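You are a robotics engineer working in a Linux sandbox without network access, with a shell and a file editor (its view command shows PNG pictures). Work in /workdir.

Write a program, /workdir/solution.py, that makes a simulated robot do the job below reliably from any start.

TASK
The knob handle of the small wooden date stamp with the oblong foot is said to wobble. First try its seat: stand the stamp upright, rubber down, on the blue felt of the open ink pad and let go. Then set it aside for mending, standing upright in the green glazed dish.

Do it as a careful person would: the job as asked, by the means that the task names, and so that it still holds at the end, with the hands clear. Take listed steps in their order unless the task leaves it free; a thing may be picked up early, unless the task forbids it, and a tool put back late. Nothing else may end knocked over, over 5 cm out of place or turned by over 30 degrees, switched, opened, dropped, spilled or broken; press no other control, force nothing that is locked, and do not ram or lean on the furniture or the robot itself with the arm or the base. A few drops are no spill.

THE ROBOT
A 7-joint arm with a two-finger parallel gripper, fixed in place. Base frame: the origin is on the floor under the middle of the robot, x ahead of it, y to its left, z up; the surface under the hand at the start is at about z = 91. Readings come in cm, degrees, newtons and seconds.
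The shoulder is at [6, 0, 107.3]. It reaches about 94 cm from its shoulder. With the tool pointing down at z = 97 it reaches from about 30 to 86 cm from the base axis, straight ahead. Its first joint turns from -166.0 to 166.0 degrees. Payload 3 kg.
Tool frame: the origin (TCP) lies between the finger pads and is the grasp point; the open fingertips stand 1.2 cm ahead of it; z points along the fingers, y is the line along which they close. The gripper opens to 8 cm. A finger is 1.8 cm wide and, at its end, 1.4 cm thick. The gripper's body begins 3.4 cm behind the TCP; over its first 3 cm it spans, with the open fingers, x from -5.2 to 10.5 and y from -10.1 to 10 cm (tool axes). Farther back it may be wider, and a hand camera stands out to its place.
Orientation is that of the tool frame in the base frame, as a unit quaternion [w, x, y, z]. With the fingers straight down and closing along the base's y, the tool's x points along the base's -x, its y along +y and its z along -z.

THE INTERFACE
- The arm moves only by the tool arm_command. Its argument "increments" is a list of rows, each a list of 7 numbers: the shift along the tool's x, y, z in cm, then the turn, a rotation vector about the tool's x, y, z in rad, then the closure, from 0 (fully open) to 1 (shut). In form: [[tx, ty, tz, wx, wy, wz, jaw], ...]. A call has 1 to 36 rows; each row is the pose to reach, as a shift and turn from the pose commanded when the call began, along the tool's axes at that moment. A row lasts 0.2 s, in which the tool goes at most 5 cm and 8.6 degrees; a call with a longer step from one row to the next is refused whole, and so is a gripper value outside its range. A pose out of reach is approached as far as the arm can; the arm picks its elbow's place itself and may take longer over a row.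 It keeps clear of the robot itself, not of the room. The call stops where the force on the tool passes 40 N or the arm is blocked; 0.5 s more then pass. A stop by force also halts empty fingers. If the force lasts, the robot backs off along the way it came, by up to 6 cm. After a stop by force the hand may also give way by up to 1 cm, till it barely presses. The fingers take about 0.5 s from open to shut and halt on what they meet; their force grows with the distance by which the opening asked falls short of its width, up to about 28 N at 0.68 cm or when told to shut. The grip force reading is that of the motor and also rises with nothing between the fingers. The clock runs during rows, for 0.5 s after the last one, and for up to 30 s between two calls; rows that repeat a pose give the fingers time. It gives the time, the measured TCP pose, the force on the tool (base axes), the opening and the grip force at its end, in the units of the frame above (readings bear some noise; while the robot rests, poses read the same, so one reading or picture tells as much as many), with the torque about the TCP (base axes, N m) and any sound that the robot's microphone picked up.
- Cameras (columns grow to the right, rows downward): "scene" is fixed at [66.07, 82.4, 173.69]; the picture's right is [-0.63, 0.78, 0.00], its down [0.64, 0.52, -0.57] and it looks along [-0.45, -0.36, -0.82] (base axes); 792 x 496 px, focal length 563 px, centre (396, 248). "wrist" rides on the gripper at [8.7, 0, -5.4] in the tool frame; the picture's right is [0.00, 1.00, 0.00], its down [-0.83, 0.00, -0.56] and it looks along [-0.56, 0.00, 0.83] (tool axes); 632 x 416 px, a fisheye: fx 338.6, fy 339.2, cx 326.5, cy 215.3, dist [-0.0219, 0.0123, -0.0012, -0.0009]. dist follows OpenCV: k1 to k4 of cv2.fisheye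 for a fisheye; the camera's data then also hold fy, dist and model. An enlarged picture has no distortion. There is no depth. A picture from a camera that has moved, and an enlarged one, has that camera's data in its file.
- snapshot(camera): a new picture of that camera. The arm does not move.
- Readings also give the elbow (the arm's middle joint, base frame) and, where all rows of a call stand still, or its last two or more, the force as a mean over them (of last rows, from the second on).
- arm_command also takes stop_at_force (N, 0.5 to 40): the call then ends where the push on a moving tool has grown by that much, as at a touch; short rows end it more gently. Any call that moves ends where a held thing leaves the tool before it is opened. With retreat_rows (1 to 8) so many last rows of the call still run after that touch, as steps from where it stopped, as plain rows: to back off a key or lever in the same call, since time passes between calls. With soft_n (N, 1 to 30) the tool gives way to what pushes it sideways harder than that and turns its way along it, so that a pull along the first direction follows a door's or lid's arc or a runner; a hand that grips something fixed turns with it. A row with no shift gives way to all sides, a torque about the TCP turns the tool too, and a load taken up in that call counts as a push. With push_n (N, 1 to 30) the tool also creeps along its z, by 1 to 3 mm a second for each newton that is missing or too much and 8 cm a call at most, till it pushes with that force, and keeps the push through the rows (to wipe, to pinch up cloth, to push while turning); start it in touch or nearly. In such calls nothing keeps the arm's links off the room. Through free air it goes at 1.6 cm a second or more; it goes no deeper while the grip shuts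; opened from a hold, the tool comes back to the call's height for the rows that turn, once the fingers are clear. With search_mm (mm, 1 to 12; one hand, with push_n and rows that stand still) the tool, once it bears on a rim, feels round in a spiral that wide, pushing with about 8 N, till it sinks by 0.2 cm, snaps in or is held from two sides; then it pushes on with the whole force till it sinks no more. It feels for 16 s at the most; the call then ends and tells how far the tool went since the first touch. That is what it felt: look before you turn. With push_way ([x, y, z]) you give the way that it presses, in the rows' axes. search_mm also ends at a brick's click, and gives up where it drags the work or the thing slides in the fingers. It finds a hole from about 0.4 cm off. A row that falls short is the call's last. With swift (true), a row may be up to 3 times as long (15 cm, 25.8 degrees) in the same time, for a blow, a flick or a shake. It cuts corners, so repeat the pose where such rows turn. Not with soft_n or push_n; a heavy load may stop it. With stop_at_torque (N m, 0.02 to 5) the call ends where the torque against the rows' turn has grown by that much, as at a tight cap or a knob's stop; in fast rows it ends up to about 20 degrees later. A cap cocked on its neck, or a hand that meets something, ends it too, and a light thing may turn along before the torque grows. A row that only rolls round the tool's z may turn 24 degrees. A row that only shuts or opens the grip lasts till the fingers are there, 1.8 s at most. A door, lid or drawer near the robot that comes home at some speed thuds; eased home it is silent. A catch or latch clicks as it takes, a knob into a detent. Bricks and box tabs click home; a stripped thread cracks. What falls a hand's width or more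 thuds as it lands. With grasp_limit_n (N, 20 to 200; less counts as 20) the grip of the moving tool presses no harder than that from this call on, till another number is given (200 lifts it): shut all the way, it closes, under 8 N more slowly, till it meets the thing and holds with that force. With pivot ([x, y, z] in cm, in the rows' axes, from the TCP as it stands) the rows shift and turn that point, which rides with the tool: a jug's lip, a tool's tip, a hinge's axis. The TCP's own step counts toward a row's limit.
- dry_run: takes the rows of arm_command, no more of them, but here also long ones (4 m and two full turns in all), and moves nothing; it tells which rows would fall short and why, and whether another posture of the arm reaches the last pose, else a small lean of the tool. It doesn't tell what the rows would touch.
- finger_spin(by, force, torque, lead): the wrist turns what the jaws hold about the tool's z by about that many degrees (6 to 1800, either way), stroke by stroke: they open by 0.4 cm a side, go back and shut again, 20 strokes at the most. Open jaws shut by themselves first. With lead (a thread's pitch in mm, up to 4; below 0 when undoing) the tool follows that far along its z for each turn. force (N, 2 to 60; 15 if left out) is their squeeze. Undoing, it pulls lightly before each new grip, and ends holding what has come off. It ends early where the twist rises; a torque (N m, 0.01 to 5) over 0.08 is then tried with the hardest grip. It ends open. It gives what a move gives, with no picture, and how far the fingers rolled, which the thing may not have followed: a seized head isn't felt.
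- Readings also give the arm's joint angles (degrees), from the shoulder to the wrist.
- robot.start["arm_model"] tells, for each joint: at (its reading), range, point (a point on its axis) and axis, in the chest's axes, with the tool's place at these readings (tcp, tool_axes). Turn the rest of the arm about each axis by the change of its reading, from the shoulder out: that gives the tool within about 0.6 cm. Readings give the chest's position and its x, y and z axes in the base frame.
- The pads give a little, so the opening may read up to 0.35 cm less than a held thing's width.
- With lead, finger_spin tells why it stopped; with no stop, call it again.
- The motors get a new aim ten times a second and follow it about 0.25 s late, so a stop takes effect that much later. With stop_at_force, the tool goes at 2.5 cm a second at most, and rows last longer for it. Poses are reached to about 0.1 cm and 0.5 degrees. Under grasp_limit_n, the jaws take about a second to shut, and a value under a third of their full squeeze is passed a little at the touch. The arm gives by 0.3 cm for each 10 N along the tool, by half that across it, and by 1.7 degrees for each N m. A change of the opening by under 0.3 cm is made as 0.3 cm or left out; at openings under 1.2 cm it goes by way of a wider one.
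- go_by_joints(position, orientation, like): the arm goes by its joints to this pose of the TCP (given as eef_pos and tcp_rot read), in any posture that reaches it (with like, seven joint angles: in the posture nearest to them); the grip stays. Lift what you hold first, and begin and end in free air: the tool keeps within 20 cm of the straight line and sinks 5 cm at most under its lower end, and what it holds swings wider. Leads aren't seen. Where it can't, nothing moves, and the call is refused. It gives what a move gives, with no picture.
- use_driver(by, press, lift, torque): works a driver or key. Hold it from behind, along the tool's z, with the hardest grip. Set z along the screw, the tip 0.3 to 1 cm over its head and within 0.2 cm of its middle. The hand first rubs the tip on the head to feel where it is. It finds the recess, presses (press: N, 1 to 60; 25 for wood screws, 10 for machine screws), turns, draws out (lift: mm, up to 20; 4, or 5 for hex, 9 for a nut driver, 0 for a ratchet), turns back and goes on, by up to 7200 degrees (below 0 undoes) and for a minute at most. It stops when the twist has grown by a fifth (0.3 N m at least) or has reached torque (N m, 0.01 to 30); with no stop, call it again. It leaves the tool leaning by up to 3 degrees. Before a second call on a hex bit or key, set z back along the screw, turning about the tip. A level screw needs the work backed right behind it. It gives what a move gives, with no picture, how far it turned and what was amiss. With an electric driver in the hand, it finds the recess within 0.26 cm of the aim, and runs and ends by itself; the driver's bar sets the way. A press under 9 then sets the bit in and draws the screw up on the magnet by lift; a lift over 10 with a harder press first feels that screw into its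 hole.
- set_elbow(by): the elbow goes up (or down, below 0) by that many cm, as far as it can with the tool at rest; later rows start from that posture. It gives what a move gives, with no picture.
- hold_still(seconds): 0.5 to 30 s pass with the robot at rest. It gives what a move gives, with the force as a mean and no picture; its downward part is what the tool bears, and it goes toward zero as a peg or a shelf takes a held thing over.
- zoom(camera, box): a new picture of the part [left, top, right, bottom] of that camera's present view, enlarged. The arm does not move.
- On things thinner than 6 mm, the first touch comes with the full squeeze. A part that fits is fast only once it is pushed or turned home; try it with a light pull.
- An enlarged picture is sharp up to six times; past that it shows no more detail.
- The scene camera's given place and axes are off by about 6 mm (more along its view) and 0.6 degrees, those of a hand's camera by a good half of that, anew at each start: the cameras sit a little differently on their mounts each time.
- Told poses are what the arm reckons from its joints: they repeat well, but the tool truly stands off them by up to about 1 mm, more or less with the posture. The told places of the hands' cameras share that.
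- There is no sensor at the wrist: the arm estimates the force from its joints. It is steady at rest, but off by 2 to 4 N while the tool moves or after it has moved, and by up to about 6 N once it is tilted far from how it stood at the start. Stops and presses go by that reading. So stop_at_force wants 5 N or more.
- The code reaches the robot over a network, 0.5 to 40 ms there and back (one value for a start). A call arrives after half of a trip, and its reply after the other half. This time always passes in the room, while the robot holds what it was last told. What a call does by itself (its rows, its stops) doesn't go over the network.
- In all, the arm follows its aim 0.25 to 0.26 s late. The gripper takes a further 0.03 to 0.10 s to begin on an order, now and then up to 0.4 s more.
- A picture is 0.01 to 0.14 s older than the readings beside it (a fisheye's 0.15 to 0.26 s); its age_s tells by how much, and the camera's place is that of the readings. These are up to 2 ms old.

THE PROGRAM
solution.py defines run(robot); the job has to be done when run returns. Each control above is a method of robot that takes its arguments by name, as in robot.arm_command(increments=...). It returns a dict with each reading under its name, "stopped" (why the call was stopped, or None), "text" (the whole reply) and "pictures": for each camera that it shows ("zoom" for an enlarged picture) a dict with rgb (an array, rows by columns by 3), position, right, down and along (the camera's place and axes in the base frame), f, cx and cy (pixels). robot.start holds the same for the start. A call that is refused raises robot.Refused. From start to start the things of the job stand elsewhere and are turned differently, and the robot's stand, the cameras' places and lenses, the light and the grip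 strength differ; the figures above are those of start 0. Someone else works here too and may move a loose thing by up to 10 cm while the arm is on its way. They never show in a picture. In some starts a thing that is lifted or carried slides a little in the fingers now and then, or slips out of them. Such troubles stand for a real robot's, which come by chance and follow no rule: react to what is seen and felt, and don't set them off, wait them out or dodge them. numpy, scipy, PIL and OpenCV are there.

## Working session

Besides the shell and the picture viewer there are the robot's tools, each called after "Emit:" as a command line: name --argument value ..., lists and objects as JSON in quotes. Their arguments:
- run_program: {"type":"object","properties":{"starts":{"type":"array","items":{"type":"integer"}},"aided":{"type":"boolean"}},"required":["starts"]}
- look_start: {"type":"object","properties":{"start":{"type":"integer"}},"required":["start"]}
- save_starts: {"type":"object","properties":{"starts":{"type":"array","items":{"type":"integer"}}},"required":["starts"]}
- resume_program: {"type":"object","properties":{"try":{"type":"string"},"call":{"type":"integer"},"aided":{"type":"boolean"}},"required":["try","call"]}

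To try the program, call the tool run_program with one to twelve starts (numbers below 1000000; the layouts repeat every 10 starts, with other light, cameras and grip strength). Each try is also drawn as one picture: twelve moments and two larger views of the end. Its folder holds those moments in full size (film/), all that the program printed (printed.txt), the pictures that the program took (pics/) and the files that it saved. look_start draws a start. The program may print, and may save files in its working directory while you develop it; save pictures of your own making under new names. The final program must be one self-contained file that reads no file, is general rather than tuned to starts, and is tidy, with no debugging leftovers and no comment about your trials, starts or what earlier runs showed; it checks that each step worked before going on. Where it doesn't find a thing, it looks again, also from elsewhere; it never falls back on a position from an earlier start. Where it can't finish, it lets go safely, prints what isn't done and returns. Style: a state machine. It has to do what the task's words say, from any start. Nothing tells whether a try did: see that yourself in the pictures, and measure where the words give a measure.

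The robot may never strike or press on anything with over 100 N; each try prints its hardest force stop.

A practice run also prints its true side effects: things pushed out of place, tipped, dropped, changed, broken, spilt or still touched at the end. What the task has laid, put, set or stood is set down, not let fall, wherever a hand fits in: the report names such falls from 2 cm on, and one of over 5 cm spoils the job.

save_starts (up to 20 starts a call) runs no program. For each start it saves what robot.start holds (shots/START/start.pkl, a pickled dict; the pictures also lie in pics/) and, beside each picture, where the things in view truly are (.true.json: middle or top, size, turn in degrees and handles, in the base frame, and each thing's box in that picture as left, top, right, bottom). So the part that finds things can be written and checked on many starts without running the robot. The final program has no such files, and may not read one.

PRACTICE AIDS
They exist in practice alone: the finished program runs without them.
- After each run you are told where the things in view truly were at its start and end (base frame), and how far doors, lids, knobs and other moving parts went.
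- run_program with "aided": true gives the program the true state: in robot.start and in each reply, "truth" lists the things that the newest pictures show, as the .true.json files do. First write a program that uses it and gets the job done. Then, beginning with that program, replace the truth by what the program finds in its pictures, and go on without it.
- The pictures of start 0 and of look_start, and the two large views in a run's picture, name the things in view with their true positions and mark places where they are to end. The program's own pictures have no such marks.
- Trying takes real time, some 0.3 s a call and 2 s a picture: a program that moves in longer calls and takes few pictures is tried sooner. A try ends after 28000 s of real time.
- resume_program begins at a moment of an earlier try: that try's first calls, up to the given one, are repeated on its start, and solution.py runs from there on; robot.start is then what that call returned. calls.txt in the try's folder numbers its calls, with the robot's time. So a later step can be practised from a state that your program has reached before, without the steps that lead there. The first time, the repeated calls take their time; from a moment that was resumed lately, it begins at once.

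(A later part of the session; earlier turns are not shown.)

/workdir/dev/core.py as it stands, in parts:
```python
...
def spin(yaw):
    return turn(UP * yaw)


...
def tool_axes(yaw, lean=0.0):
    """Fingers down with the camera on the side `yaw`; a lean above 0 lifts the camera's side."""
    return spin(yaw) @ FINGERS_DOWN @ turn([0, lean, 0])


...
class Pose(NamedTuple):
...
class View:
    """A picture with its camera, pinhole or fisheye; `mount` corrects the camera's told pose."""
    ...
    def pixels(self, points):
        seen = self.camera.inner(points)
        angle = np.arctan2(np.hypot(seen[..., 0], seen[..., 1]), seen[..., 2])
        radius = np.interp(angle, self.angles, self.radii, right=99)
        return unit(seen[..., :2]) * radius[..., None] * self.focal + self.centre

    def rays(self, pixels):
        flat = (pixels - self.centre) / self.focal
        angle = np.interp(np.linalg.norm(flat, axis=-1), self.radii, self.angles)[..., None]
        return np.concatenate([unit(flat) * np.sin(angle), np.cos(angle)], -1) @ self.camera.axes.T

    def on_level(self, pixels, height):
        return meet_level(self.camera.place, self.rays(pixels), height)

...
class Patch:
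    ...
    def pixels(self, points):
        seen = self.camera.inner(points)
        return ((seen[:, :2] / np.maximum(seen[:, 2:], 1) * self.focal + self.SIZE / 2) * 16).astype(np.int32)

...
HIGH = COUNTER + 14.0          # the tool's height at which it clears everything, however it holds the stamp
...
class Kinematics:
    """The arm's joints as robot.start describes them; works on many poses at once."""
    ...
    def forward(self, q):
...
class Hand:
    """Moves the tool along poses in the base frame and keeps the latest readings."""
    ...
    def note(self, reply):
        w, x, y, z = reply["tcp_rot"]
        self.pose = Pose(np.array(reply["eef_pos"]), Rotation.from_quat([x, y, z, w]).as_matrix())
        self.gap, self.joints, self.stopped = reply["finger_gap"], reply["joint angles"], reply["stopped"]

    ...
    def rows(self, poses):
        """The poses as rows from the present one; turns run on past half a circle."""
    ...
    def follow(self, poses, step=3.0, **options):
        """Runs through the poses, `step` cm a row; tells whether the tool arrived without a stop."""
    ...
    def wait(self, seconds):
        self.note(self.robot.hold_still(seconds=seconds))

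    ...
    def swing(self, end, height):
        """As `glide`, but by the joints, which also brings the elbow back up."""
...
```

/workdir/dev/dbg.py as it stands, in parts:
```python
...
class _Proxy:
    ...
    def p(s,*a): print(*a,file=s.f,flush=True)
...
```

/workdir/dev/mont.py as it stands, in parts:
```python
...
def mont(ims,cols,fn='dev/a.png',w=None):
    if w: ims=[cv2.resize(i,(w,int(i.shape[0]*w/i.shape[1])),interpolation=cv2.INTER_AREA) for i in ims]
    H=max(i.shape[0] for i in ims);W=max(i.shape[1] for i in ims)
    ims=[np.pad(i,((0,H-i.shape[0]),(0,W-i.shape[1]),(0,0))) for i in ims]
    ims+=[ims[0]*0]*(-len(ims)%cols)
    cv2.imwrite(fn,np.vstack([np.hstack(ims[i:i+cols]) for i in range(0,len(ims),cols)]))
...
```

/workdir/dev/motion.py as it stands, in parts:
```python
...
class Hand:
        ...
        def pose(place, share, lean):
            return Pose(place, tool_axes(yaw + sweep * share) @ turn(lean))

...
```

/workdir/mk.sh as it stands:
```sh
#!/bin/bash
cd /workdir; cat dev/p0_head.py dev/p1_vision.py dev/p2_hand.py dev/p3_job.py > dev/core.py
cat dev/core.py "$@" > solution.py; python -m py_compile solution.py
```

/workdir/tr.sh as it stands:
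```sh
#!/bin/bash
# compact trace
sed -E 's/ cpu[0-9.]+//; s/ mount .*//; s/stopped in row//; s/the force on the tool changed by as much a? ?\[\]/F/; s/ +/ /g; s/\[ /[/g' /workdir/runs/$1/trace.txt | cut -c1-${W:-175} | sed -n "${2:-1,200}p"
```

```bash
cd /workdir && head -14 runs/019_start48/trace.txt | cut -c1-260; cut -c1-150 runs/019_start48/trace.txt | sed -E 's/[0-9]+/N/g' | sort | uniq -c | sort -rn | head; echo; ./tr.sh 019_start57; echo; ./tr.sh 019_start52
```

```text
   REFUSED go_by_joints it found no way there; nothing moved
   dry: would fall short: row 3, 4, 5, 6 (row 3: the arm would meet the robot's body; short by 1.2 cm and 1.0 degrees; another posture of the arm re
   dry: would fall short: row 2, 3, 4, 5 (row 2: the arm would meet the robot's body; short by 2.0 cm and 1.0 degrees; another posture of the arm re
   REFUSED go_by_joints it found no way there; nothing moved
   dry: would fall short: row 3, 4, 5, 6 (row 3: the arm would meet the robot's body; short by 1.2 cm and 1.0 degrees; another posture of the arm re
   dry: would fall short: row 2, 3, 4, 5 (row 2: the arm would meet the robot's body; short by 2.0 cm and 0.0 degrees; another posture of the arm re
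   REFUSED go_by_joints it found no way there; nothing moved
   dry: would fall short: row 3, 4, 5, 6 (row 3: the arm would meet the robot's body; short by 1.2 cm and 1.0 degrees; another posture of the arm re
   dry: would fall short: row 3, 4, 5, 6 (row 3: the arm would meet the robot's body; short by 11.9 cm and 7.0 degrees; another posture of the arm r
   REFUSED go_by_joints it found no way there; nothing moved
   dry: would fall short: row 3, 4, 5, 6 (row 3: the arm would meet the robot's body; short by 1.2 cm and 1.0 degrees; another posture of the arm re
   dry: would fall short: row 2, 3, 4, 5 (row 2: the arm would meet the robot's body; short by 1.9 cm and 1.0 degrees; another posture of the arm re
   REFUSED go_by_joints it found no way there; nothing moved
   dry: would fall short: row 3, 4, 5, 6 (row 3: the arm would meet the robot's body; short by 1.2 cm and 1.0 degrees; another posture of the arm re
    289    dry: would fall short: row N, N, N, N (row N: the arm would meet the robot's body; short by N.N cm and N.N degrees; another posture of the arm re
    220    REFUSED go_by_joints it found no way there; nothing moved
     29    dry: would fall short: row N, N, N, N, N (row N: the arm would meet the robot's body; short by N.N cm and N.N degrees; another posture of the arm
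     26    dry: would fall short: row N, N, N, N (row N: the arm would meet the robot's body; short by N.N cm and N.N degrees; another posture of the arm r
     26    dry: would fall short: row N, N, N (row N: the arm would meet the robot's body; short by N.N cm and N.N degrees; another posture of the arm reach
     16    dry: would fall short: row N, N, N, N, N, N, N, N, N, N, N (row N: the arm would meet the robot's body; short by N.N cm and N.N degrees; an
     16    dry: would fall short: row N, N, N, N, N, N, N, N, N, N (row N: the arm would meet the robot's body; short by N.N cm and N.N degrees; anothe
     16    dry: would fall short: row N, N, N, N, N, N, N, N, N (row N: the arm would meet the robot's body; short by N.N cm and N.N degrees; another po
      9 survey->SURVEY cN tN cpuN.N picN None  feltN.N dishN.N gapN.N zN.N leanN q[ N -N  N N  N  N  N]
      8 inspect->INSPECT cN tN cpuN.N picN None  gapN.N zN.N leanN q[ N -N  N N  N  N  N]

survey->INSPECT c10 t14 pic3 None felt0.2 dish0.4 gap7.99 z115.4 lean30 q[59 39 2 60 -3 51 -178]
 fit [47.82 39.87 91.1 ] n2 tilt0 match0.84
inspect->PICK c17 t22 pic5 None err[-0.07 -0.21 0.1 ] dyaw1 tilt0/0 true[47.9, 40.1, 94.5] gap7.99 z112.9 lean-0 q[41 1 -2 108 0 70 -81]
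pick->CARRY c26 t36 pic8 felt err[0.51 -0.25 0.11] dyaw8 tilt0/9 true[47.3, 40.1, 99.4] felt0.2 gap1.75 z99.7 lean39 q[50 7 1 125 -54 48 -71]
carry->CARRY c28 t36 pic10 counter err[0.03 -0.35 -0.09] dyaw3 tilt15/9 true[47.3, 40.2, 99.4] gap1.75 z99.7 lean39 q[50 7 1 125 -54 48 -71]
carry->CARRY c30 t39 pic11 counter err[0.02 -0.25 -0.13] dyaw3 tilt1/7 true[47.8, 40.2, 96.6] gap1.75 z96.7 lean24 q[46 10 2 124 -35 41 -87]
carry->SET_DOWN c31 t39 pic12 counter err[-0.17 -0.14 -0.18] dyaw2 tilt5/7 true[47.8, 40.2, 96.6] gap1.75 z96.7 lean24 q[46 10 2 124 -35 41 -87]
 stop: 12: F [48.84, 39.65, 94.93] [-0.4, 1.2, 0.9] gap 1.75
set_down->INSPECT c37 t48 pic12 counter err[0.19 -0.37 0.11] dyaw2 tilt6/0 true[47.9, 40.1, 94.5] gap7.99 z95.4 lean24 q[45 12 1 124 -36 39 -86]
 fit [47.83 39.94 91.17] n2 tilt1 match0.86
inspect->PICK c45 t56 pic14 counter err[-0.01 -0.16 0.17] dyaw1 tilt0/0 true[47.9, 40.1, 94.5] gap7.99 z112.8 lean-0 q[38 -4 3 115 0 69 -34]
pick->SURVEY c46 t56 pic15 felt err[-0.01 -0.16 0.17] dyaw1 tilt0/0 true[47.9, 40.1, 94.5] felt0.2 gap7.99 z112.8 lean-0 q[38 -4 3 115 0 69 -34]
survey->INSPECT c51 t64 pic17 felt err[-0.01 -0.16 0.17] dyaw1 tilt0/0 true[47.9, 40.1, 94.5] felt0.3 dish0.6 gap7.99 z115.3 lean30 q[62 40 1 58 -12 54 -158]
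 fit [47.81 39.91 91.12] n2 tilt1 match0.84
inspect->PICK c58 t73 pic19 felt err[-0.04 -0.14 0.12] dyaw1 tilt0/0 true[47.9, 40.1, 94.5] felt0.3 gap7.99 z112.9 lean0 q[45 1 -6 109 0 70 -81]
pick->CARRY c67 t86 pic22 felt err[0.35 -0.15 -0.13] dyaw7 tilt0/5 true[47.5, 40.1, 99.6] felt0.3 gap1.8 z99.7 lean39 q[51 10 2 121 -50 56 -65]
carry->CARRY c71 t91 pic24 felt err[0.34 0.02 -0.05] dyaw2 tilt6/5 true[48.7, 76.8, 99.5] felt0.3 gap1.8 z99.5 lean39 q[46 57 26 59 -45 33 -146]
carry->CARRY c73 t92 pic25 felt err[0.18 -0.19 -0.15] dyaw1 tilt2/5 true[49.1, 77.2, 98.1] felt0.3 gap1.8 z98.1 lean39 q[47 60 25 56 -46 33 -146]
carry->SET_DOWN c74 t92 pic26 felt err[0.17 -0.21 -0.16] dyaw0 tilt2/5 true[49.1, 77.2, 98.1] felt0.3 gap1.8 z98.1 lean39 q[47 60 25 56 -46 33 -146]
 stop: 11: F [49.33, 77.5, 96.22] [0.0, 0.9, 1.4] gap 1.8
set_down->INSPECT c80 t100 pic26 felt err[-0.32 -0.1 0.14] dyaw5 tilt2/0 true[49.6, 77.1, 95.9] felt0.2 gap7.94 z96.7 lean39 q[47 61 24 56 -46 32 -145]
 fit [49.39 77.01 92.54] n2 tilt3 match0.83
inspect->PICK c91 t116 pic28 felt err[-0.03 -0.28 0.13] dyaw1 tilt0/0 true[49.6, 77.1, 95.9] felt0.2 gap7.94 z110.1 lean-20 q[56 36 -2 68 14 61 -41]
pick->CARRY c101 t132 pic31 dish err[-0.07 0.04 -0.13] dyaw5 tilt0/5 true[49.6, 76.8, 102.6] dish0.6 gap1.87 z102.6 lean35 q[58 54 4 56 -4 36 -178]
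carry->CARRY c105 t136 pic33 dish err[0.03 -0.2 -0.05] dyaw4 tilt1/5 true[69.6, 53.0, 102.7] dish0.6 gap1.87 z102.7 lean35 q[47 40 -9 80 -1 25 -167]
carry->CARRY c107 t138 pic34 dish err[0.05 -0.18 0. ] dyaw0 tilt2/5 true[69.5, 53.0, 97.2] dish0.6 gap1.87 z97.2 lean35 q[47 44 -9 82 -2 20 -166]
carry->SET_DOWN c108 t138 pic35 dish err[0.07 -0.16 0.01] dyaw-0 tilt2/5 true[69.5, 53.0, 97.2] dish0.6 gap1.87 z97.2 lean35 q[47 44 -9 82 -2 20 -166]
 stop: 11: F [69.57, 53.07, 95.45] [-0.6, 1.4, 1.5] gap 1.87
set_down->INSPECT c114 t146 pic35 dish err[-0.17 0.4 0.26] dyaw6 tilt2/0 true[69.8, 52.4, 95.2] dish0.6 gap7.97 z95.8 lean35 q[46 45 -8 82 -2 19 -166]
 fit [69.81 52.3 91.62] n2 tilt1 match0.93
inspect->DONE c124 t157 pic37 dish err[0. -0.15 -0.08] dyaw-1 tilt0/0 true[69.8, 52.4, 95.2] dish0.6 gap7.97 z107.6 lean60 q[59 30 -1 87 -68 63 -72]

survey->INSPECT c9 t14 pic3 None felt0.4 dish0.4 gap7.99 z115.5 lean30 q[55 36 12 65 -20 52 -154]
 fit [34.6 41.05 91.03] n2 tilt0 match0.89
inspect->PICK c16 t22 pic5 None err[-0.01 0.1 0.03] dyaw0 tilt0/0 true[34.6, 41.0, 94.5] gap7.99 z112.9 lean0 q[49 -12 1 123 0 68 -85]
pick->CARRY c25 t36 pic8 felt err[0.06 -0.01 -0.13] dyaw0 tilt0/0 true[34.5, 41.1, 99.6] felt0.1 gap1.88 z99.7 lean35 q[54 18 0 104 2 93 4]
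 stop: 18: the held thing left the tool; the command [] [42.33, 59.2, 99.84] [0.4, -2.6, 0.7] gap 0.0
carry->CARRY c29 t41 pic10 felt err[-6.71 -23.1 1.93] dyaw66 tilt0/90 true[41.3, 64.2, 92.6] felt0.1 gap0.0 z99.8 lean35 q[62 36 7 79 -38 80 -61]
carry->SLIPPED c29 t41 pic10 felt err[-6.71 -23.1 1.93] dyaw66 tilt0/90 true[41.3, 64.2, 92.6] felt0.1 gap0.0 z99.8 lean35 q[62 36 7 79 -38 80 -61]
slipped->INSPECT c30 t43 pic10 felt err[0.98 -4.98 7.12] dyaw-24 tilt1/91 true[41.3, 64.2, 92.5] felt0.1 gap0.0 z99.9 lean35 q[62 36 7 79 -38 80 -61]
 fit [41.67 60.87 92.3 ] n2 tilt87 match0.87
 fit [41.63 60.95 92.29] n3 tilt87 match0.85
inspect->PICK c43 t62 pic13 felt err[0.1 0.23 -0.01] dyaw-0 tilt87/91 true[41.3, 64.2, 92.5] felt0.2 gap7.99 z109.4 lean-0 q[56 42 5 53 -3 85 -135]
pick->CARRY c54 t97 pic16 counter err[-0. 0.01 -0.02] dyaw-0 tilt87/88 true[41.4, 64.4, 105.0] gap1.68 z104.9 lean-0 q[60 36 2 70 -1 74 -32]
carry->CARRY c57 t100 pic17 counter err[0.03 0.02 0.01] dyaw1 tilt90/92 true[38.1, 50.2, 105.1] gap1.68 z105.1 lean4 q[57 10 2 108 -4 65 -34]
carry->CARRY c59 t102 pic18 counter err[0.01 0.07 0.04] dyaw1 tilt89/91 true[38.1, 50.1, 94.5] gap1.68 z94.5 lean4 q[56 17 2 114 -5 51 -33]
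carry->SET_DOWN c60 t102 pic19 counter err[0.02 0.1 0.06] dyaw1 tilt89/91 true[38.1, 50.1, 94.5] gap1.68 z94.5 lean4 q[56 17 2 114 -5 51 -33]
 stop: 15: F [38.09, 49.86, 92.42] [0.4, -2.8, -0.2] gap 1.65
set_down->INSPECT c66 t111 pic19 counter err[-0.01 0.05 -0.01] dyaw1 tilt89/91 true[38.1, 50.2, 92.5] gap5.54 z92.8 lean4 q[58 19 0 115 -4 49 -33]
 fit [38.37 46.91 92.23] n2 tilt87 match0.87
 fit [38.39 46.89 92.31] n3 tilt88 match0.87
inspect->PICK c78 t129 pic22 counter err[0.06 0.18 -0.04] dyaw-0 tilt88/91 true[38.1, 50.2, 92.5] gap7.95 z109.4 lean-0 q[56 3 4 111 0 66 60]
pick->CARRY c88 t151 pic25 counter err[0.11 0.14 -0.05] dyaw1 tilt88/91 true[38.1, 50.2, 104.8] gap2.38 z105.0 lean38 q[62 33 4 74 -20 106 -28]
 stop: 11: the held thing left the tool; the command [] [39.44, 48.93, 104.96] [-0.5, 0.2, -1.1] gap 0.0
carry->CARRY c91 t154 pic26 counter err[7.76 -7.62 -0.24] dyaw23 tilt88/91 true[30.4, 58.0, 92.7] gap0.0 z105.0 lean-6 q[46 8 8 113 5 58 -65]
carry->SLIPPED c91 t154 pic26 counter err[7.76 -7.62 -0.24] dyaw23 tilt88/91 true[30.4, 58.0, 92.7] gap0.0 z105.0 lean-6 q[46 8 8 113 5 58 -65]
slipped->INSPECT c92 t156 pic26 counter err[8.77 -8.96 12.16] dyaw45 tilt43/91 true[30.7, 57.8, 92.5] gap0.0 z105.0 lean-6 q[46 8 8 113 5 58 -65]
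 fit [29.56 54.67 92.39] n2 tilt89 match0.86
 fit [29.57 54.69 92.27] n3 tilt87 match0.87
inspect->PICK c107 t175 pic30 counter err[0.05 0.18 -0.04] dyaw0 tilt87/91 true[30.7, 57.8, 92.5] gap7.99 z109.4 lean0 q[68 7 0 106 0 67 22]
 stop: 5: the held thing left the tool; the commande [] [30.86, 58.14, 100.76] [0.3, -1.3, -1.5] gap 0.0
pick->CARRY c117 t196 pic33 counter err[-0.25 -2.12 -0.04] dyaw0 tilt87/91 true[31.0, 60.1, 92.5] gap0.0 z100.8 lean-24 q[64 34 4 76 -3 93 -182]
carry->SLIPPED c117 t196 pic33 counter err[-0.25 -2.12 -0.04] dyaw0 tilt87/91 true[31.0, 60.1, 92.5] gap0.0 z100.8 lean-24 q[64 34 4 76 -3 93 -182]
slipped->INSPECT c118 t199 pic33 counter err[-0.22 -2.17 8.04] dyaw0 tilt87/91 true[31.0, 60.1, 92.5] gap0.0 z100.8 lean-24 q[64 34 4 76 -3 94 -182]
 fit [29.81 56.98 92.27] n2 tilt89 match0.86
 fit [29.91 57. 92.29] n3 tilt88 match0.87
inspect->PICK c130 t214 pic36 counter err[0.11 0.18 -0.08] dyaw-0 tilt88/91 true[31.0, 60.1, 92.5] gap7.99 z109.4 lean0 q[70 11 -2 100 0 68 23]
pick->CARRY c140 t237 pic39 counter err[0.05 0.2 -0.04] dyaw-0 tilt88/91 true[31.1, 60.1, 104.8] gap2.11 z105.0 lean-24 q[68 40 0 60 -1 104 -182]
carry->CARRY c144 t243 pic40 counter err[0.03 -0.15 0.18] dyaw0 tilt12/16 true[38.2, 49.5, 104.7] gap2.11 z105.0 lean51 q[87 24 -19 95 -36 90 -53]
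carry->CARRY c146 t246 pic41 counter err[0.07 -0.05 0.11] dyaw1 tilt14/16 true[38.4, 49.4, 96.6] gap2.11 z97.0 lean51 q[85 30 -18 98 -35 82 -48]
carry->SET_DOWN c147 t246 pic42 counter err[0.01 0.02 0.05] dyaw1 tilt15/16 true[38.4, 49.4, 96.6] gap2.11 z97.0 lean51 q[85 30 -18 98 -35 82 -48]
 stop: 11: F [38.48, 49.43, 95.07] [0.8, -0.8, 2.0] gap 2.08
set_down->INSPECT c153 t254 pic42 counter err[0.64 -0.77 0.27] dyaw1 tilt15/0 true[37.9, 50.1, 94.5] gap5.48 z95.5 lean51 q[84 31 -17 99 -35 81 -48]
 fit [37.92 50.18 91.1 ] n2 tilt1 match0.88
inspect->PICK c162 t264 pic44 counter err[0.09 0.06 0.1 ] dyaw-1 tilt0/0 true[37.9, 50.1, 94.5] gap7.99 z112.9 lean-0 q[57 16 0 89 0 75 -168]
pick->CARRY c171 t278 pic47 felt err[0.1 0.11 0.06] dyaw-1 tilt0/1 true[37.9, 50.1, 99.4] felt0.2 gap2.08 z99.7 lean35 q[61 6 -2 130 -54 26 -96]
carry->CARRY c175 t282 pic49 felt err[0.11 0.1 0.03] dyaw-1 tilt0/1 true[49.7, 75.8, 99.5] felt0.2 gap2.08 z99.8 lean35 q[52 55 15 58 -33 38 -147]
carry->CARRY c177 t283 pic50 felt err[0.03 -0.02 0.06] dyaw-1 tilt2/1 true[49.8, 76.0, 97.9] felt0.2 gap2.08 z98.2 lean35 q[53 56 14 57 -33 36 -146]
carry->SET_DOWN c178 t283 pic51 felt err[0.03 -0.02 0.06] dyaw-1 tilt2/1 true[49.8, 76.0, 97.9] felt0.2 gap2.08 z98.2 lean35 q[53 56 14 57 -33 36 -146]
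 stop: 14: F [49.98, 76.08, 96.21] [1.0, -1.2, 0.2] gap 2.05
set_down->INSPECT c184 t293 pic51 felt err[0.03 0.01 0.02] dyaw-0 tilt2/0 true[49.9, 76.0, 95.9] felt0.2 gap7.99 z96.6 lean35 q[53 58 14 57 -34 35 -145]
 fit [50.21 76.13 92.52] n2 tilt2 match0.85
inspect->PICK c194 t304 pic53 felt err[0.09 0.08 0.12] dyaw1 tilt0/0 true[49.9, 76.0, 95.9] felt0.2 gap7.99 z110.0 lean-20 q[53 35 1 69 13 60 -41]
pick->CARRY c204 t320 pic56 dish err[0.06 0.15 0.22] dyaw-1 tilt0/7 true[49.9, 75.9, 102.3] dish0.2 gap2.05 z102.7 lean35 q[59 52 3 57 -13 37 -162]
carry->CARRY c208 t324 pic58 dish err[0.07 0.12 0.2 ] dyaw-1 tilt2/8 true[73.7, 53.2, 102.3] dish0.2 gap2.05 z102.7 lean35 q[39 47 -1 67 -9 32 -165]
carry->CARRY c210 t325 pic59 dish err[0.17 0.11 0.25] dyaw-1 tilt3/7 true[73.5, 53.1, 97.0] dish0.2 gap2.01 z97.4 lean34 q[39 50 -1 68 -10 27 -164]
carry->SET_DOWN c211 t325 pic60 dish err[0.17 0.12 0.25] dyaw-1 tilt3/7 true[73.5, 53.1, 97.0] dish0.2 gap2.01 z97.4 lean34 q[39 50 -1 68 -10 27 -164]
 stop: 10: F [73.72, 53.21, 95.89] [1.2, -1.7, 0.6] gap 2.01
 stop: 6: F [73.7, 53.21, 95.86] [1.9, -1.2, -0.2] gap 1.98
set_down->INSPECT c218 t336 pic60 dish err[-0.1 -0.05 0.52] dyaw-1 tilt3/0 true[73.8, 53.3, 95.2] dish0.2 gap7.99 z96.3 lean35 q[39 51 0 69 -10 26 -163]
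 fit [73.91 53.4 91.73] n2 tilt1 match0.91
inspect->DONE c228 t347 pic62 dish err[0.14 0.18 0.03] dyaw-0 tilt0/0 true[73.8, 53.3, 95.2] dish0.2 gap7.99 z110.0 lean-20 q[32 35 -2 69 17 63 -51]
```

View /workdir/shots/48/pics/000_wrist.png

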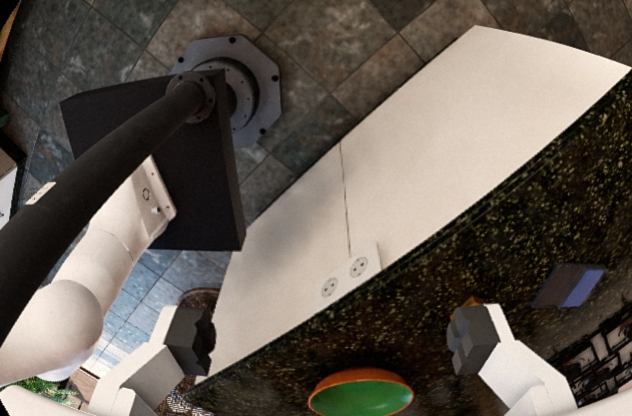

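```bash
cd /workdir && python - <<'E'
import pickle,os,numpy as np
R=[]
for s in sorted(map(int,os.listdir('shots'))):
    d=pickle.load(open(f'shots/{s}/start.pkl','rb')); R.append((d['joint angles'][2],s,d['eef_pos'],d['joint angles'],d['elbow']))
for r in sorted(R)[-10:]+sorted(R)[:3]: print(r)
E
cat > dev/x_probe.py <<'E'

def run(robot):
    h=Hand(robot); p=h.pose
    for d in [(20,0,0),(15,15,0),(0,15,0),(0,8,0),(-8,12,0),(0,0,12),(0,0,-8),(15,8,-8),(30,10,0),(40,10,0),(30,20,0),(10,0,0)]:
        for yaw in (0,-30,30):
            way=[Pose(p.place+np.array(d)*s,spin(yaw*s)@p.axes) for s in (.25,.5,.75,1)]
            print(d,yaw,robot.dry_run(increments=h.rows(way))['text'][:230].replace('\n',' '))
    for by in (5,5):
        try:
            r=robot.set_elbow(by=by); h.note(r); print(by,r['text'][:200].replace('\n',' '),r['elbow'],r['joint angles'])
        except robot.Refused as e: print(e)
    r=h.follow([Pose(p.place+[25,10,0],p.axes)]); print(r,h.pose.place,h.joints,h.stopped)
    print(h.swing(Pose(np.array([30,50,115.]),tool_axes(220)),HIGH),h.joints)
E
./mk.sh dev/x_probe.py
```

```text
(21.9, 32, [3.73, 37.86, 120.87], [64.0, -35.7, 21.9, 129.6, 12.6, 84.2, 80.8], [-2.09, -9.59, 137.41])
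(23.6, 500069, [5.42, 39.95, 110.53], [64.1, -30.3, 23.6, 141.0, 12.6, 67.7, 79.9], [-1.1, -7.01, 138.4])
(24.8, 51, [-5.64, 40.65, 117.83], [75.8, -27.7, 24.8, 128.0, 11.5, 77.8, 95.5], [0.69, -6.99, 138.79])
(27.0, 58, [-4.63, 40.78, 117.8], [71.5, -28.7, 27.0, 128.2, 12.9, 78.1, 92.9], [-0.3, -7.11, 138.52])
(28.7, 18, [-4.42, 41.2, 115.73], [70.0, -28.2, 28.7, 130.5, 13.6, 75.0, 92.2], [-0.61, -6.69, 138.61])
(34.4, 16, [24.79, 30.1, 116.44], [11.3, -47.4, 34.4, 138.5, 24.7, 84.0, 33.4], [-13.19, 0.91, 133.69])
(37.1, 1, [-4.74, 44.77, 111.04], [62.5, -21.3, 37.1, 130.5, 13.7, 67.4, 92.3], [-0.91, -2.38, 139.09])
(40.6, 37, [0.17, 47.69, 120.28], [49.2, -20.2, 40.6, 114.9, 13.2, 81.0, 85.9], [-1.41, -0.3, 139.11])
(55.4, 900079, [-4.45, 48.3, 113.69], [39.6, -22.0, 55.4, 121.1, 18.9, 72.7, 87.2], [-4.09, 0.41, 138.3])
(58.5, 48, [-19.71, 39.65, 121.03], [40.3, -44.3, 58.5, 113.0, 36.7, 93.3, 92.1], [-12.99, -6.9, 132.91])
(-9.9, 56, [27.09, 40.22, 113.46], [73.3, -18.8, -9.9, 129.0, -3.3, 69.7, 65.2], [6.6, -2.83, 139.81])
(-9.3, 17, [24.78, 30.54, 119.39], [70.7, -37.0, -9.3, 134.9, -5.6, 81.8, 64.2], [3.1, -12.31, 137.41])
(-7.1, 24, [27.34, 37.18, 115.41], [68.4, -23.7, -7.1, 130.7, -3.0, 72.9, 62.7], [5.02, -5.21, 139.5])
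```

Emit:
run_program --starts '[48]' --aided true

```text
start 48: the program ran to its end; ended at 4 s after 40 calls; force stops 0; side effects: none; picture: runs/020_start48/film.png
truly, at the start (base frame, cm): date stamp middle [15.1, 63.6, 94.5], turned -29.0 degrees; ink pad top [12.5, 89.4, 92.4], turned 173.0 degrees; quince bowl top [38.5, 46.5, 91.7], turned 66.0 degrees
truly, at the end (base frame, cm): date stamp middle [15.1, 63.6, 94.5], turned -29.0 degrees; ink pad top [12.5, 89.4, 92.4], turned 173.0 degrees; quince bowl top [38.5, 46.5, 91.7], turned 66.0 degrees
w is in reach
(0, 0, -8) 30 every row is in reach
(15, 8, -8) 0 every row is in reach
(15, 8, -8) -30 every row is in reach
(15, 8, -8) 30 every row is in reach
(30, 10, 0) 0 would fall short: row 2, 3, 4 (row 2: the arm would meet the robot's body; short by 1.9 cm and 0.0 degrees; another posture of the arm reaches the last pose)
(30, 10, 0) -30 would fall short: row 2, 3, 4 (row 2: the arm would meet the robot's body; short by 1.9 cm and 2.0 degrees; another posture of the arm reaches the last pose)
(30, 10, 0) 30 would fall short: row 2, 3, 4 (row 2: the arm would meet the robot's body; short by 1.9 cm and 2.0 degrees; another posture of the arm reaches the last pose)
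(40, 10, 0) 0 would fall short: row 2, 3, 4 (row 2: the arm would meet the robot's body; short by 6.7 cm and 0.0 degrees; another posture of the arm reaches the last pose)
(40, 10, 0) -30 would fall short: row 2, 3, 4 (row 2: the arm would meet the robot's body; short by 6.9 cm and 6.0 degrees; another posture of the arm reaches the last pose)
(40, 10, 0) 30 would fall short: row 2, 3, 4 (row 2: the arm would meet the robot's body; short by 6.9 cm and 5.0 degrees; another posture of the arm reaches the last pose)
(30, 20, 0) 0 would fall short: row 2, 3, 4 (row 2: the arm would meet the robot's body; short by 4.4 cm and 0.0 degrees; another posture of the arm reaches the last pose)
(30, 20, 0) -30 would fall short: row 2, 3, 4 (row 2: the arm would meet the robot's body; short by 4.2 cm and 4.0 degrees; another posture of the arm reaches the last pose)
(30, 20, 0) 30 would fall short: row 2, 3, 4 (row 2: the arm would meet the robot's body; short by 4.4 cm and 4.0 degrees; another posture of the arm reaches the last pose)
(10, 0, 0) 0 every row is in reach
(10, 0, 0) -30 every row is in reach
(10, 0, 0) 30 every row is in reach
5 clock: 0.9 eef_pos: [-19.7, 39.66, 121.03] tcp_rot: [-0.001, 0.0, 1.0, 0.0] ft_force: [0.0, -1.4, 0.4] moment: [0.28, 0.15, 0.05] finger_gap: 8.0 finger_force: 0.0 joint angles: [42.6, -41.8, 58.0, 11 [-11.82, -6.9, 133.79] [42.6, -41.8, 58.0, 113.3, 34.5, 91.7, 93.9]
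5 clock: 1.7 eef_pos: [-19.71, 39.65, 121.03] tcp_rot: [-0.001, 0.0, 1.0, 0.0] ft_force: [0.0, -1.4, 0.4] moment: [0.28, 0.15, 0.05] finger_gap: 8.0 finger_force: 0.1 joint angles: [42.6, -41.9, 58.0, 1 [-11.88, -6.88, 133.79] [42.6, -41.9, 58.0, 113.3, 34.6, 91.7, 93.9]
False [ -6.74  44.81 121.07] [-6.7, -82.5, 48.5, 109.5, 65.5, 125.2, 53.0] None
None [-6.7, -82.5, 48.5, 109.5, 65.5, 125.2, 53.0]
```

```bash
cd /workdir && cut -c1-150 runs/020_start48/printed.txt | head -22; python - <<'E'
import sys;sys.path.insert(0,'dev')
from core import *; import pickle; from mont import *
np.set_printoptions(precision=1,suppress=True,linewidth=200)
ims=[]
for s in (48,900079,16,37,28,1):
    d=pickle.load(open(f'shots/{s}/start.pkl','rb')); K=Kinematics(d)
    print(s,K.forward(np.radians([d['joint angles']]))[2][0][[1,3,5,6]].tolist().__repr__()[:0],K.forward(np.radians([d['joint angles']]))[2][0][[1,3,5,6]].ravel())
    ims+=[lab(d['pictures'][c]['rgb'],str(s)) for c in ('scene','wrist')]
mont(ims,4,w=480)
E
```

```text
(20, 0, 0) 0 would fall short: row 3, 4 (row 3: the arm would meet the robot's body; short by 0.6 cm and 0.0 degrees; another posture of the arm reach
(20, 0, 0) -30 would fall short: row 3, 4 (row 3: the arm would meet the robot's body; short by 0.5 cm and 1.0 degrees; another posture of the arm rea
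(20, 0, 0) 30 would fall short: row 3, 4 (row 3: the arm would meet the robot's body; short by 2.9 cm and 4.0 degrees; another posture of the arm reac
(15, 15, 0) 0 would fall short: row 3, 4 (row 3: the arm would meet the robot's body; short by 2.5 cm and 0.0 degrees; another posture of the arm reac
(15, 15, 0) -30 would fall short: row 3, 4 (row 3: the arm would meet the robot's body; short by 2.5 cm and 4.0 degrees; another posture of the arm re
(15, 15, 0) 30 would fall short: row 3, 4 (row 3: the arm would meet the robot's body; short by 2.3 cm and 3.0 degrees; another posture of the arm rea
(0, 15, 0) 0 would fall short: row 4 (row 4: the arm would meet the robot's body; short by 1.5 cm and 0.0 degrees; another posture of the arm reaches 
(0, 15, 0) -30 would fall short: row 4 (row 4: the arm would meet the robot's body; short by 1.5 cm and 3.0 degrees; another posture of the arm reache
(0, 15, 0) 30 would fall short: row 4 (row 4: the arm would meet the robot's body; short by 1.8 cm and 4.0 degrees; another posture of the arm reaches
(0, 8, 0) 0 every row is in reach
(0, 8, 0) -30 every row is in reach
(0, 8, 0) 30 every row is in reach
(-8, 12, 0) 0 every row is in reach
(-8, 12, 0) -30 every row is in reach
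(-8, 12, 0) 30 every row is in reach
(0, 0, 12) 0 would fall short: row 2, 3, 4 (row 2: the arm would meet the robot's body; short by 0.9 cm and 0.0 degrees; no clear posture reaches the 
(0, 0, 12) -30 would fall short: row 2, 3, 4 (row 2: the arm would meet the robot's body; short by 0.9 cm and 2.0 degrees; no clear posture reaches th
(0, 0, 12) 30 would fall short: row 2, 3, 4 (row 2: the arm would meet the robot's body; short by 1.0 cm and 3.0 degrees; no clear posture reaches the
(0, 0, -8) 0 every row is in reach
(0, 0, -8) -30 every row is in reach
(0, 0, -8) 30 every row is in reach
(15, 8, -8) 0 every row is in reach
48  [  6.    0.  107.3 -13.1  -6.9 132.9 -19.4  30.8 141.7 -19.7  39.6 131. ]
900079  [  6.    0.  107.3  -4.1   0.5 138.3  -4.8  39.5 134.4  -4.4  48.3 123.7]
16  [  6.    0.  107.3 -13.2   0.9 133.7  17.4  25.3 137.1  24.8  30.1 126.4]
37  [  6.   -0.  107.3  -1.3  -0.3 139.1  -0.4  38.9 141.    0.2  47.7 130.3]
28  [  6.    0.  107.3   3.5  -9.5 138.4  -4.6  28.8 135.3  -6.2  37.4 124.6]
1  [  6.    0.  107.3  -0.9  -2.4 139.1  -4.4  36.  131.7  -4.7  44.8 121. ]
```

View /workdir/dev/a.png

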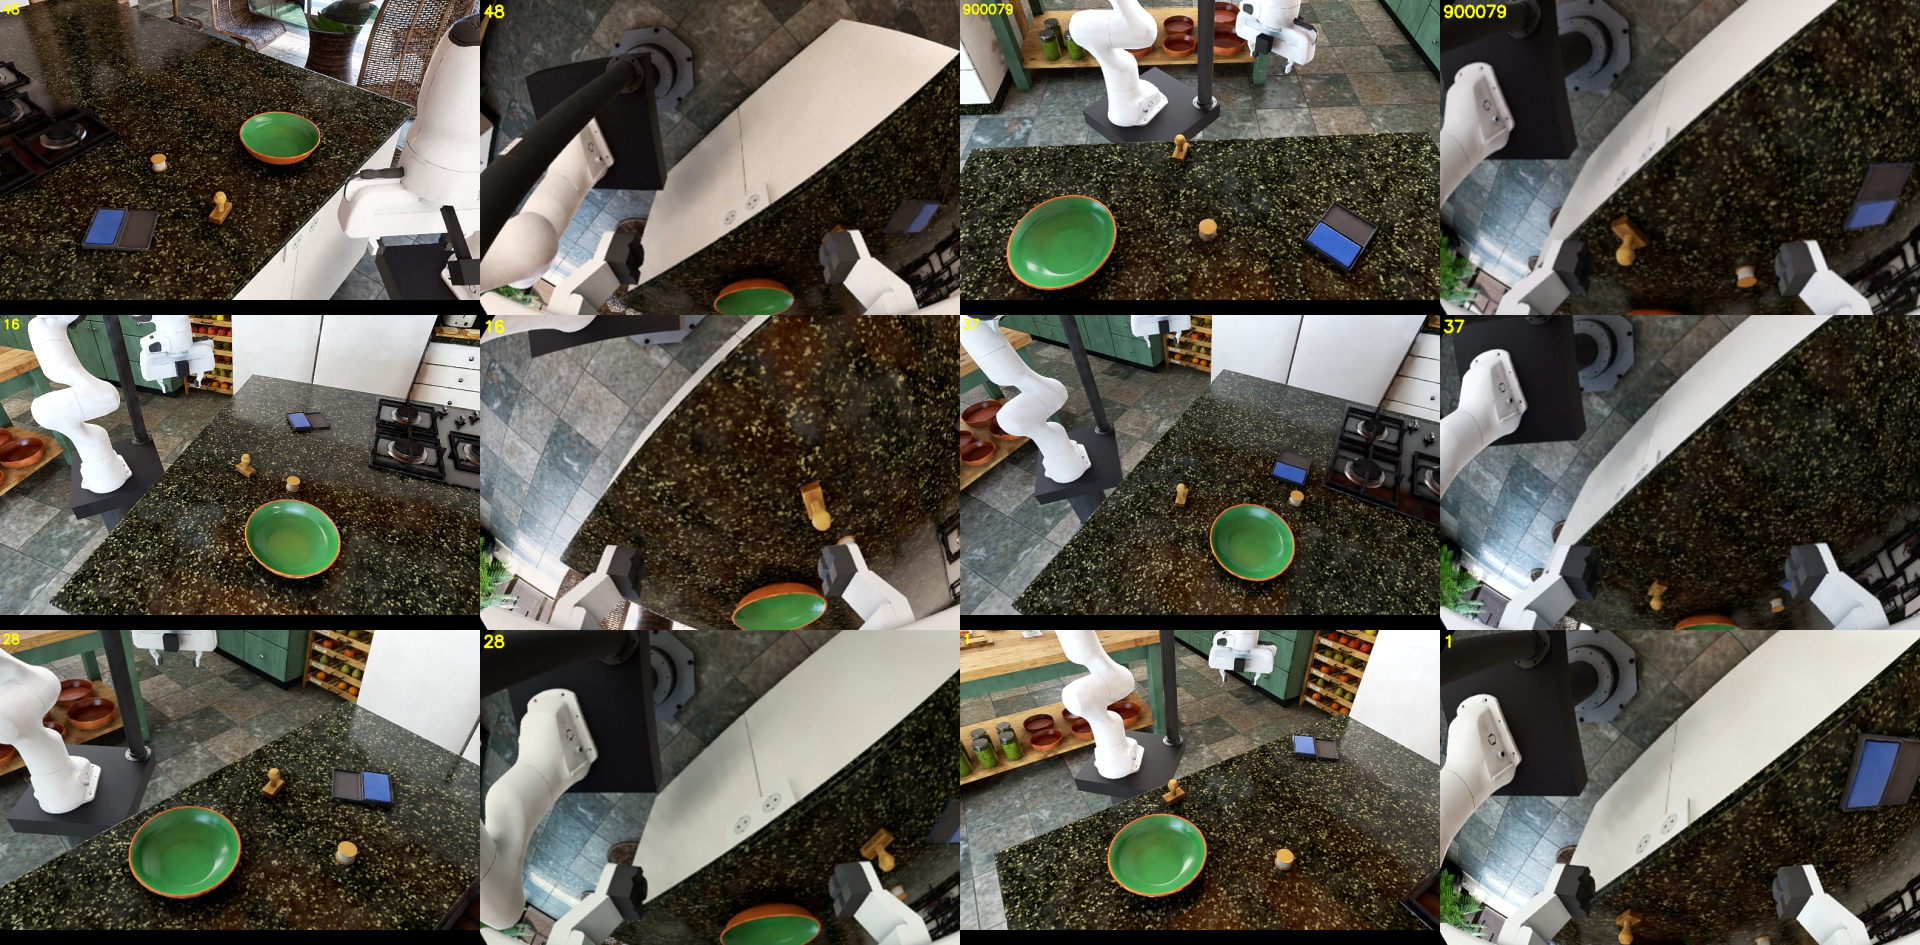

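```bash
cd /workdir && python - <<'E'
import sys;sys.path.insert(0,'dev')
from core import *; import pickle
np.set_printoptions(precision=1,suppress=True,linewidth=200)
d=pickle.load(open('shots/48/start.pkl','rb')); v=View(d['pictures']['wrist'])
print(v.camera.place, d.keys())
for z in (72,74,76): print(z,v.on_level(np.array([188.,100]),z))
r=v.rays(np.array([[188.,100],[60,215],[0,280]]));print(r)
for s,px in ((900079,(246*1.65,102*1.65)),(28,(139*1.65,(753-630)*1.65)),(1,((1172-960)*1.65,(746-630)*1.65)),(16,(143*1.65,(438-315)*1.65))):
    d=pickle.load(open(f'shots/{s}/start.pkl','rb')); v=View(d['pictures']['scene']); print(s,v.on_level(np.array(px),74.5),v.camera.place)
print(d['text'][:1500])
print(d['arm_model']['range'])
E
ls runs/020_start48/film
```

```text
[-28.2  39.6 126.4] dict_keys(['stopped', 'text', 'clock', 'eef_pos', 'tcp_rot', 'ft_force', 'moment', 'finger_gap', 'finger_force', 'joint angles', 'elbow', 'chest position', 'chest axes', 'pictures', 'arm_model'])
72 [-15.3  15.8  72. ]
74 [-15.8  16.7  74. ]
76 [-16.3  17.6  76. ]
[[ 0.2 -0.4 -0.9]
 [ 0.4 -0.7 -0.6]
 [ 0.4 -0.8 -0.4]]
900079 [-19.5  16.3  74.5] [ 68.7  90.3 170.2]
28 [-16.2  15.9  74.5] [ 83.1  60.1 157.2]
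1 [-13.4  18.2  74.5] [ 97.1  54.6 158. ]
16 [-18.7  16.4  74.5] [106.1  13.6 154.8]
clock: 0.0
eef_pos: [24.79, 30.1, 116.44]
tcp_rot: [0.0, 0.0, 1.0, 0.0]
ft_force: [0.0, 0.0, 0.0]
moment: [0.0, 0.0, 0.0]
finger_gap: 7.99
finger_force: 0.0
joint angles: [11.3, -47.4, 34.4, 138.5, 24.7, 84.0, 33.4]
elbow: [-13.19, 0.91, 133.69]
chest position: [-0.01, 0.0, 107.3]
chest axes: [[1.0, 0.0, 0.0], [0.0, 1.0, 0.0], [0.0, 0.0, 1.0]]
[[-164.0, 164.0], [-99.0, 99.0], [-164.0, 164.0], [6.0, 174.0], [-164.0, 164.0], [-33.0, 179.0], [-209.0, 119.0]]
00_0s.png
01_0s.png
02_0s.png
03_0s.png
04_0s.png
05_0s.png
06_4s.png
07_4s.png
08_4s.png
09_4s.png
10_4s.png
11_4s.png
```

```bash
cd /workdir && cat > dev/x_probe.py <<'E'

def run(robot):
    h=Hand(robot)
    import pickle; out=[]
    for place,yaw,lean in (([35,55,125],20,-50),([60,5,125],-15,-55)):
        p=Pose(np.array(place,float),tool_axes(yaw,lean))
        print(h.swing(p,HIGH),h.joints); h.wait(0.6)
        out.append(robot.snapshot(camera='wrist')['pictures']['wrist'])
    pickle.dump(out,open('pics.pkl','wb'))
E
./mk.sh dev/x_probe.py
```

```text
(no output)
```

Emit:
run_program --starts '[0]' --aided true

```text
start 0: the program ran to its end; ended at 2 s after 4 calls; force stops 0; side effects: none; picture: runs/021_start0/film.png
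truly, at the start (base frame, cm): date stamp middle [33.7, 47.2, 94.5], turned -117.0 degrees; ink pad top [2.0, 72.4, 92.4], turned -171.0 degrees; quince bowl top [57.4, 41.7, 91.7], turned -31.0 degrees; ink pad middle [2.6, 68.8, 91.8], turned -171.0 degrees; wick reel middle [25.0, 66.7, 92.5], turned 0.0 degrees
truly, at the end (base frame, cm): date stamp middle [33.7, 47.2, 94.5], turned -117.0 degrees; ink pad top [2.0, 72.4, 92.4], turned -171.0 degrees; quince bowl top [57.4, 41.7, 91.7], turned -31.0 degrees; ink pad middle [2.6, 68.8, 91.8], turned -171.0 degrees; wick reel middle [25.0, 66.7, 92.5], turned 0.0 degrees
None [65.5, -19.4, 19.3, 129.6, 6.8, 68.9, 81.4]
None [65.5, -19.4, 19.3, 129.6, 6.8, 68.9, 81.4]
```

```bash
cd /workdir && python - <<'E'
import sys;sys.path.insert(0,'dev')
from core import *; import pickle; from mont import *
P=pickle.load(open('runs/021_start0/pics.pkl','rb')); ims=[]
for p in P:
    v=View(p); im=np.ascontiguousarray(p['rgb']).copy()
    for z in range(100,180,10):
        q=v.pixels(np.array([-16,16.5,z])).astype(int); cv2.circle(im,tuple(map(int,q)),2,(255,0,0),-1); cv2.putText(im,str(z),(int(q[0])+12,int(q[1])),0,0.4,(255,0,0))
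    ims.append(im)
mont(ims,2,w=950)
E
```

```text
(no output)
```

View /workdir/dev/a.png

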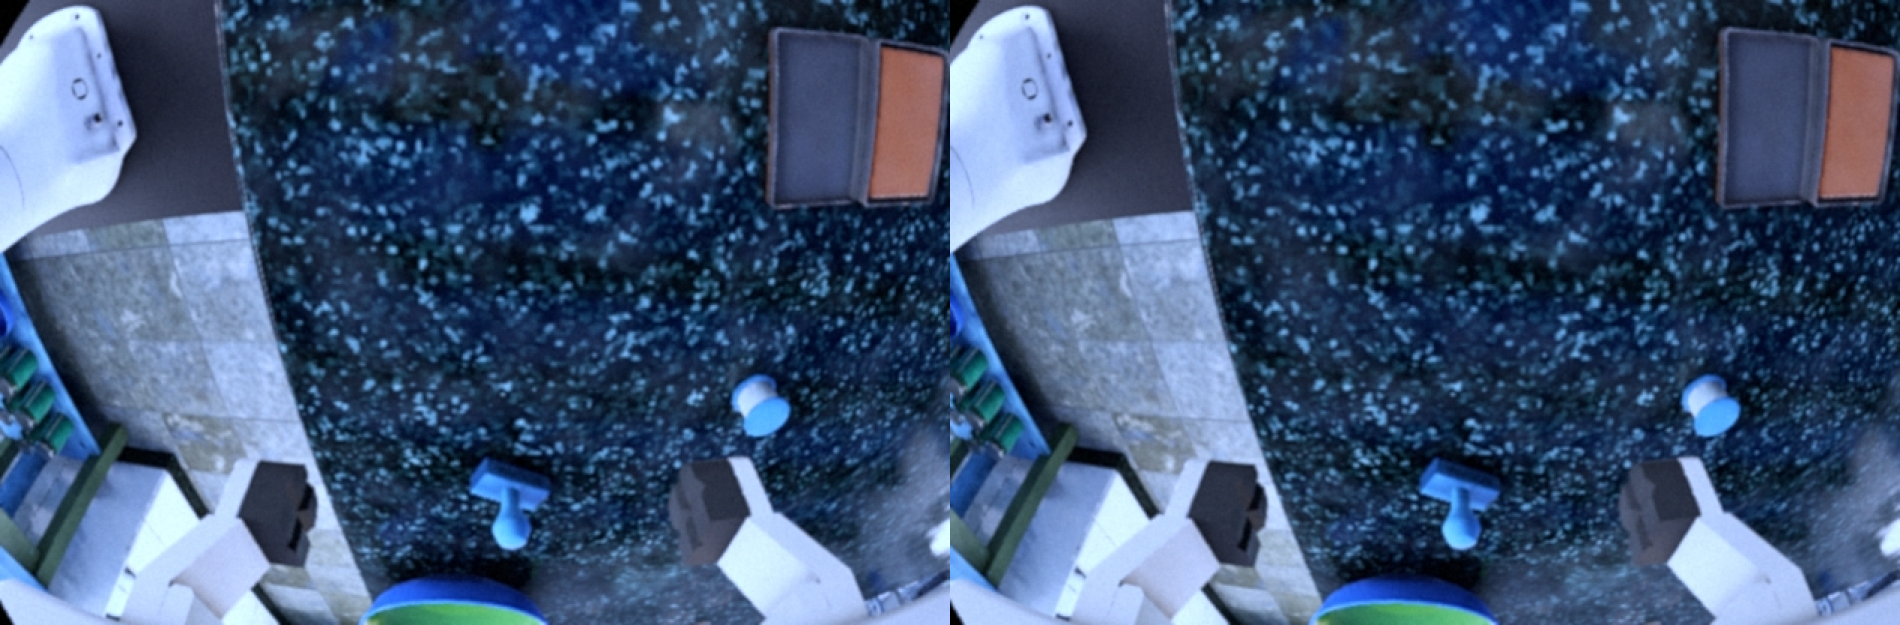

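```bash
cd /workdir && cat > dev/x_probe.py <<'E'

def run(robot):
    h=Hand(robot)
    import pickle; out=[]
    for place,yaw,lean in (([20,62,128],52,-40),([55,5,128],-10,-40),([55,25,128],8,-35)):
        x,y,z,w=Rotation.from_matrix(tool_axes(yaw,lean)).as_quat().tolist()
        try: h.note(robot.go_by_joints(position=place,orientation=[w,x,y,z]))
        except robot.Refused as e: print(e); continue
        print(h.joints); h.wait(0.6)
        out.append(robot.snapshot(camera='wrist')['pictures']['wrist'])
    pickle.dump(out,open('pics.pkl','wb'))
E
./mk.sh dev/x_probe.py
```

```text
(no output)
```

Emit:
run_program --starts '[0]' --aided true

```text
start 0: the program ran to its end; ended at 7 s after 5 calls; force stops 0; side effects: none; picture: runs/022_start0/film.png
truly, at the start (base frame, cm): date stamp middle [33.7, 47.2, 94.5], turned -117.0 degrees; ink pad top [2.0, 72.4, 92.4], turned -171.0 degrees; quince bowl top [57.4, 41.7, 91.7], turned -31.0 degrees; ink pad middle [2.6, 68.8, 91.8], turned -171.0 degrees; wick reel middle [25.0, 66.7, 92.5], turned 0.0 degrees
truly, at the end (base frame, cm): date stamp middle [33.7, 47.2, 94.5], turned -117.0 degrees; ink pad top [2.0, 72.4, 92.4], turned -171.0 degrees; quince bowl top [57.4, 41.7, 91.7], turned -31.0 degrees
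it found no way there; nothing moved
[-24.5, 24.8, 38.4, 58.0, 2.4, 138.8, -152.2]
it found no way there; nothing moved
```

```bash
cd /workdir && python - <<'E'
import sys;sys.path.insert(0,'dev')
from core import *; import pickle; from mont import *
P=pickle.load(open('runs/022_start0/pics.pkl','rb')); ims=[]
for p in P:
    v=View(p); im=lab(p['rgb'],'')
    for z in range(100,180,10):
        q=v.pixels(np.array([-16,16.5,z])).astype(int); cv2.circle(im,tuple(map(int,q)),2,(0,0,255),-1); cv2.putText(im,str(z),(int(q[0])+12,int(q[1])),0,0.4,(0,0,255))
    ims.append(im)
mont(ims,2,w=850)
E
```

```text
(no output)
```

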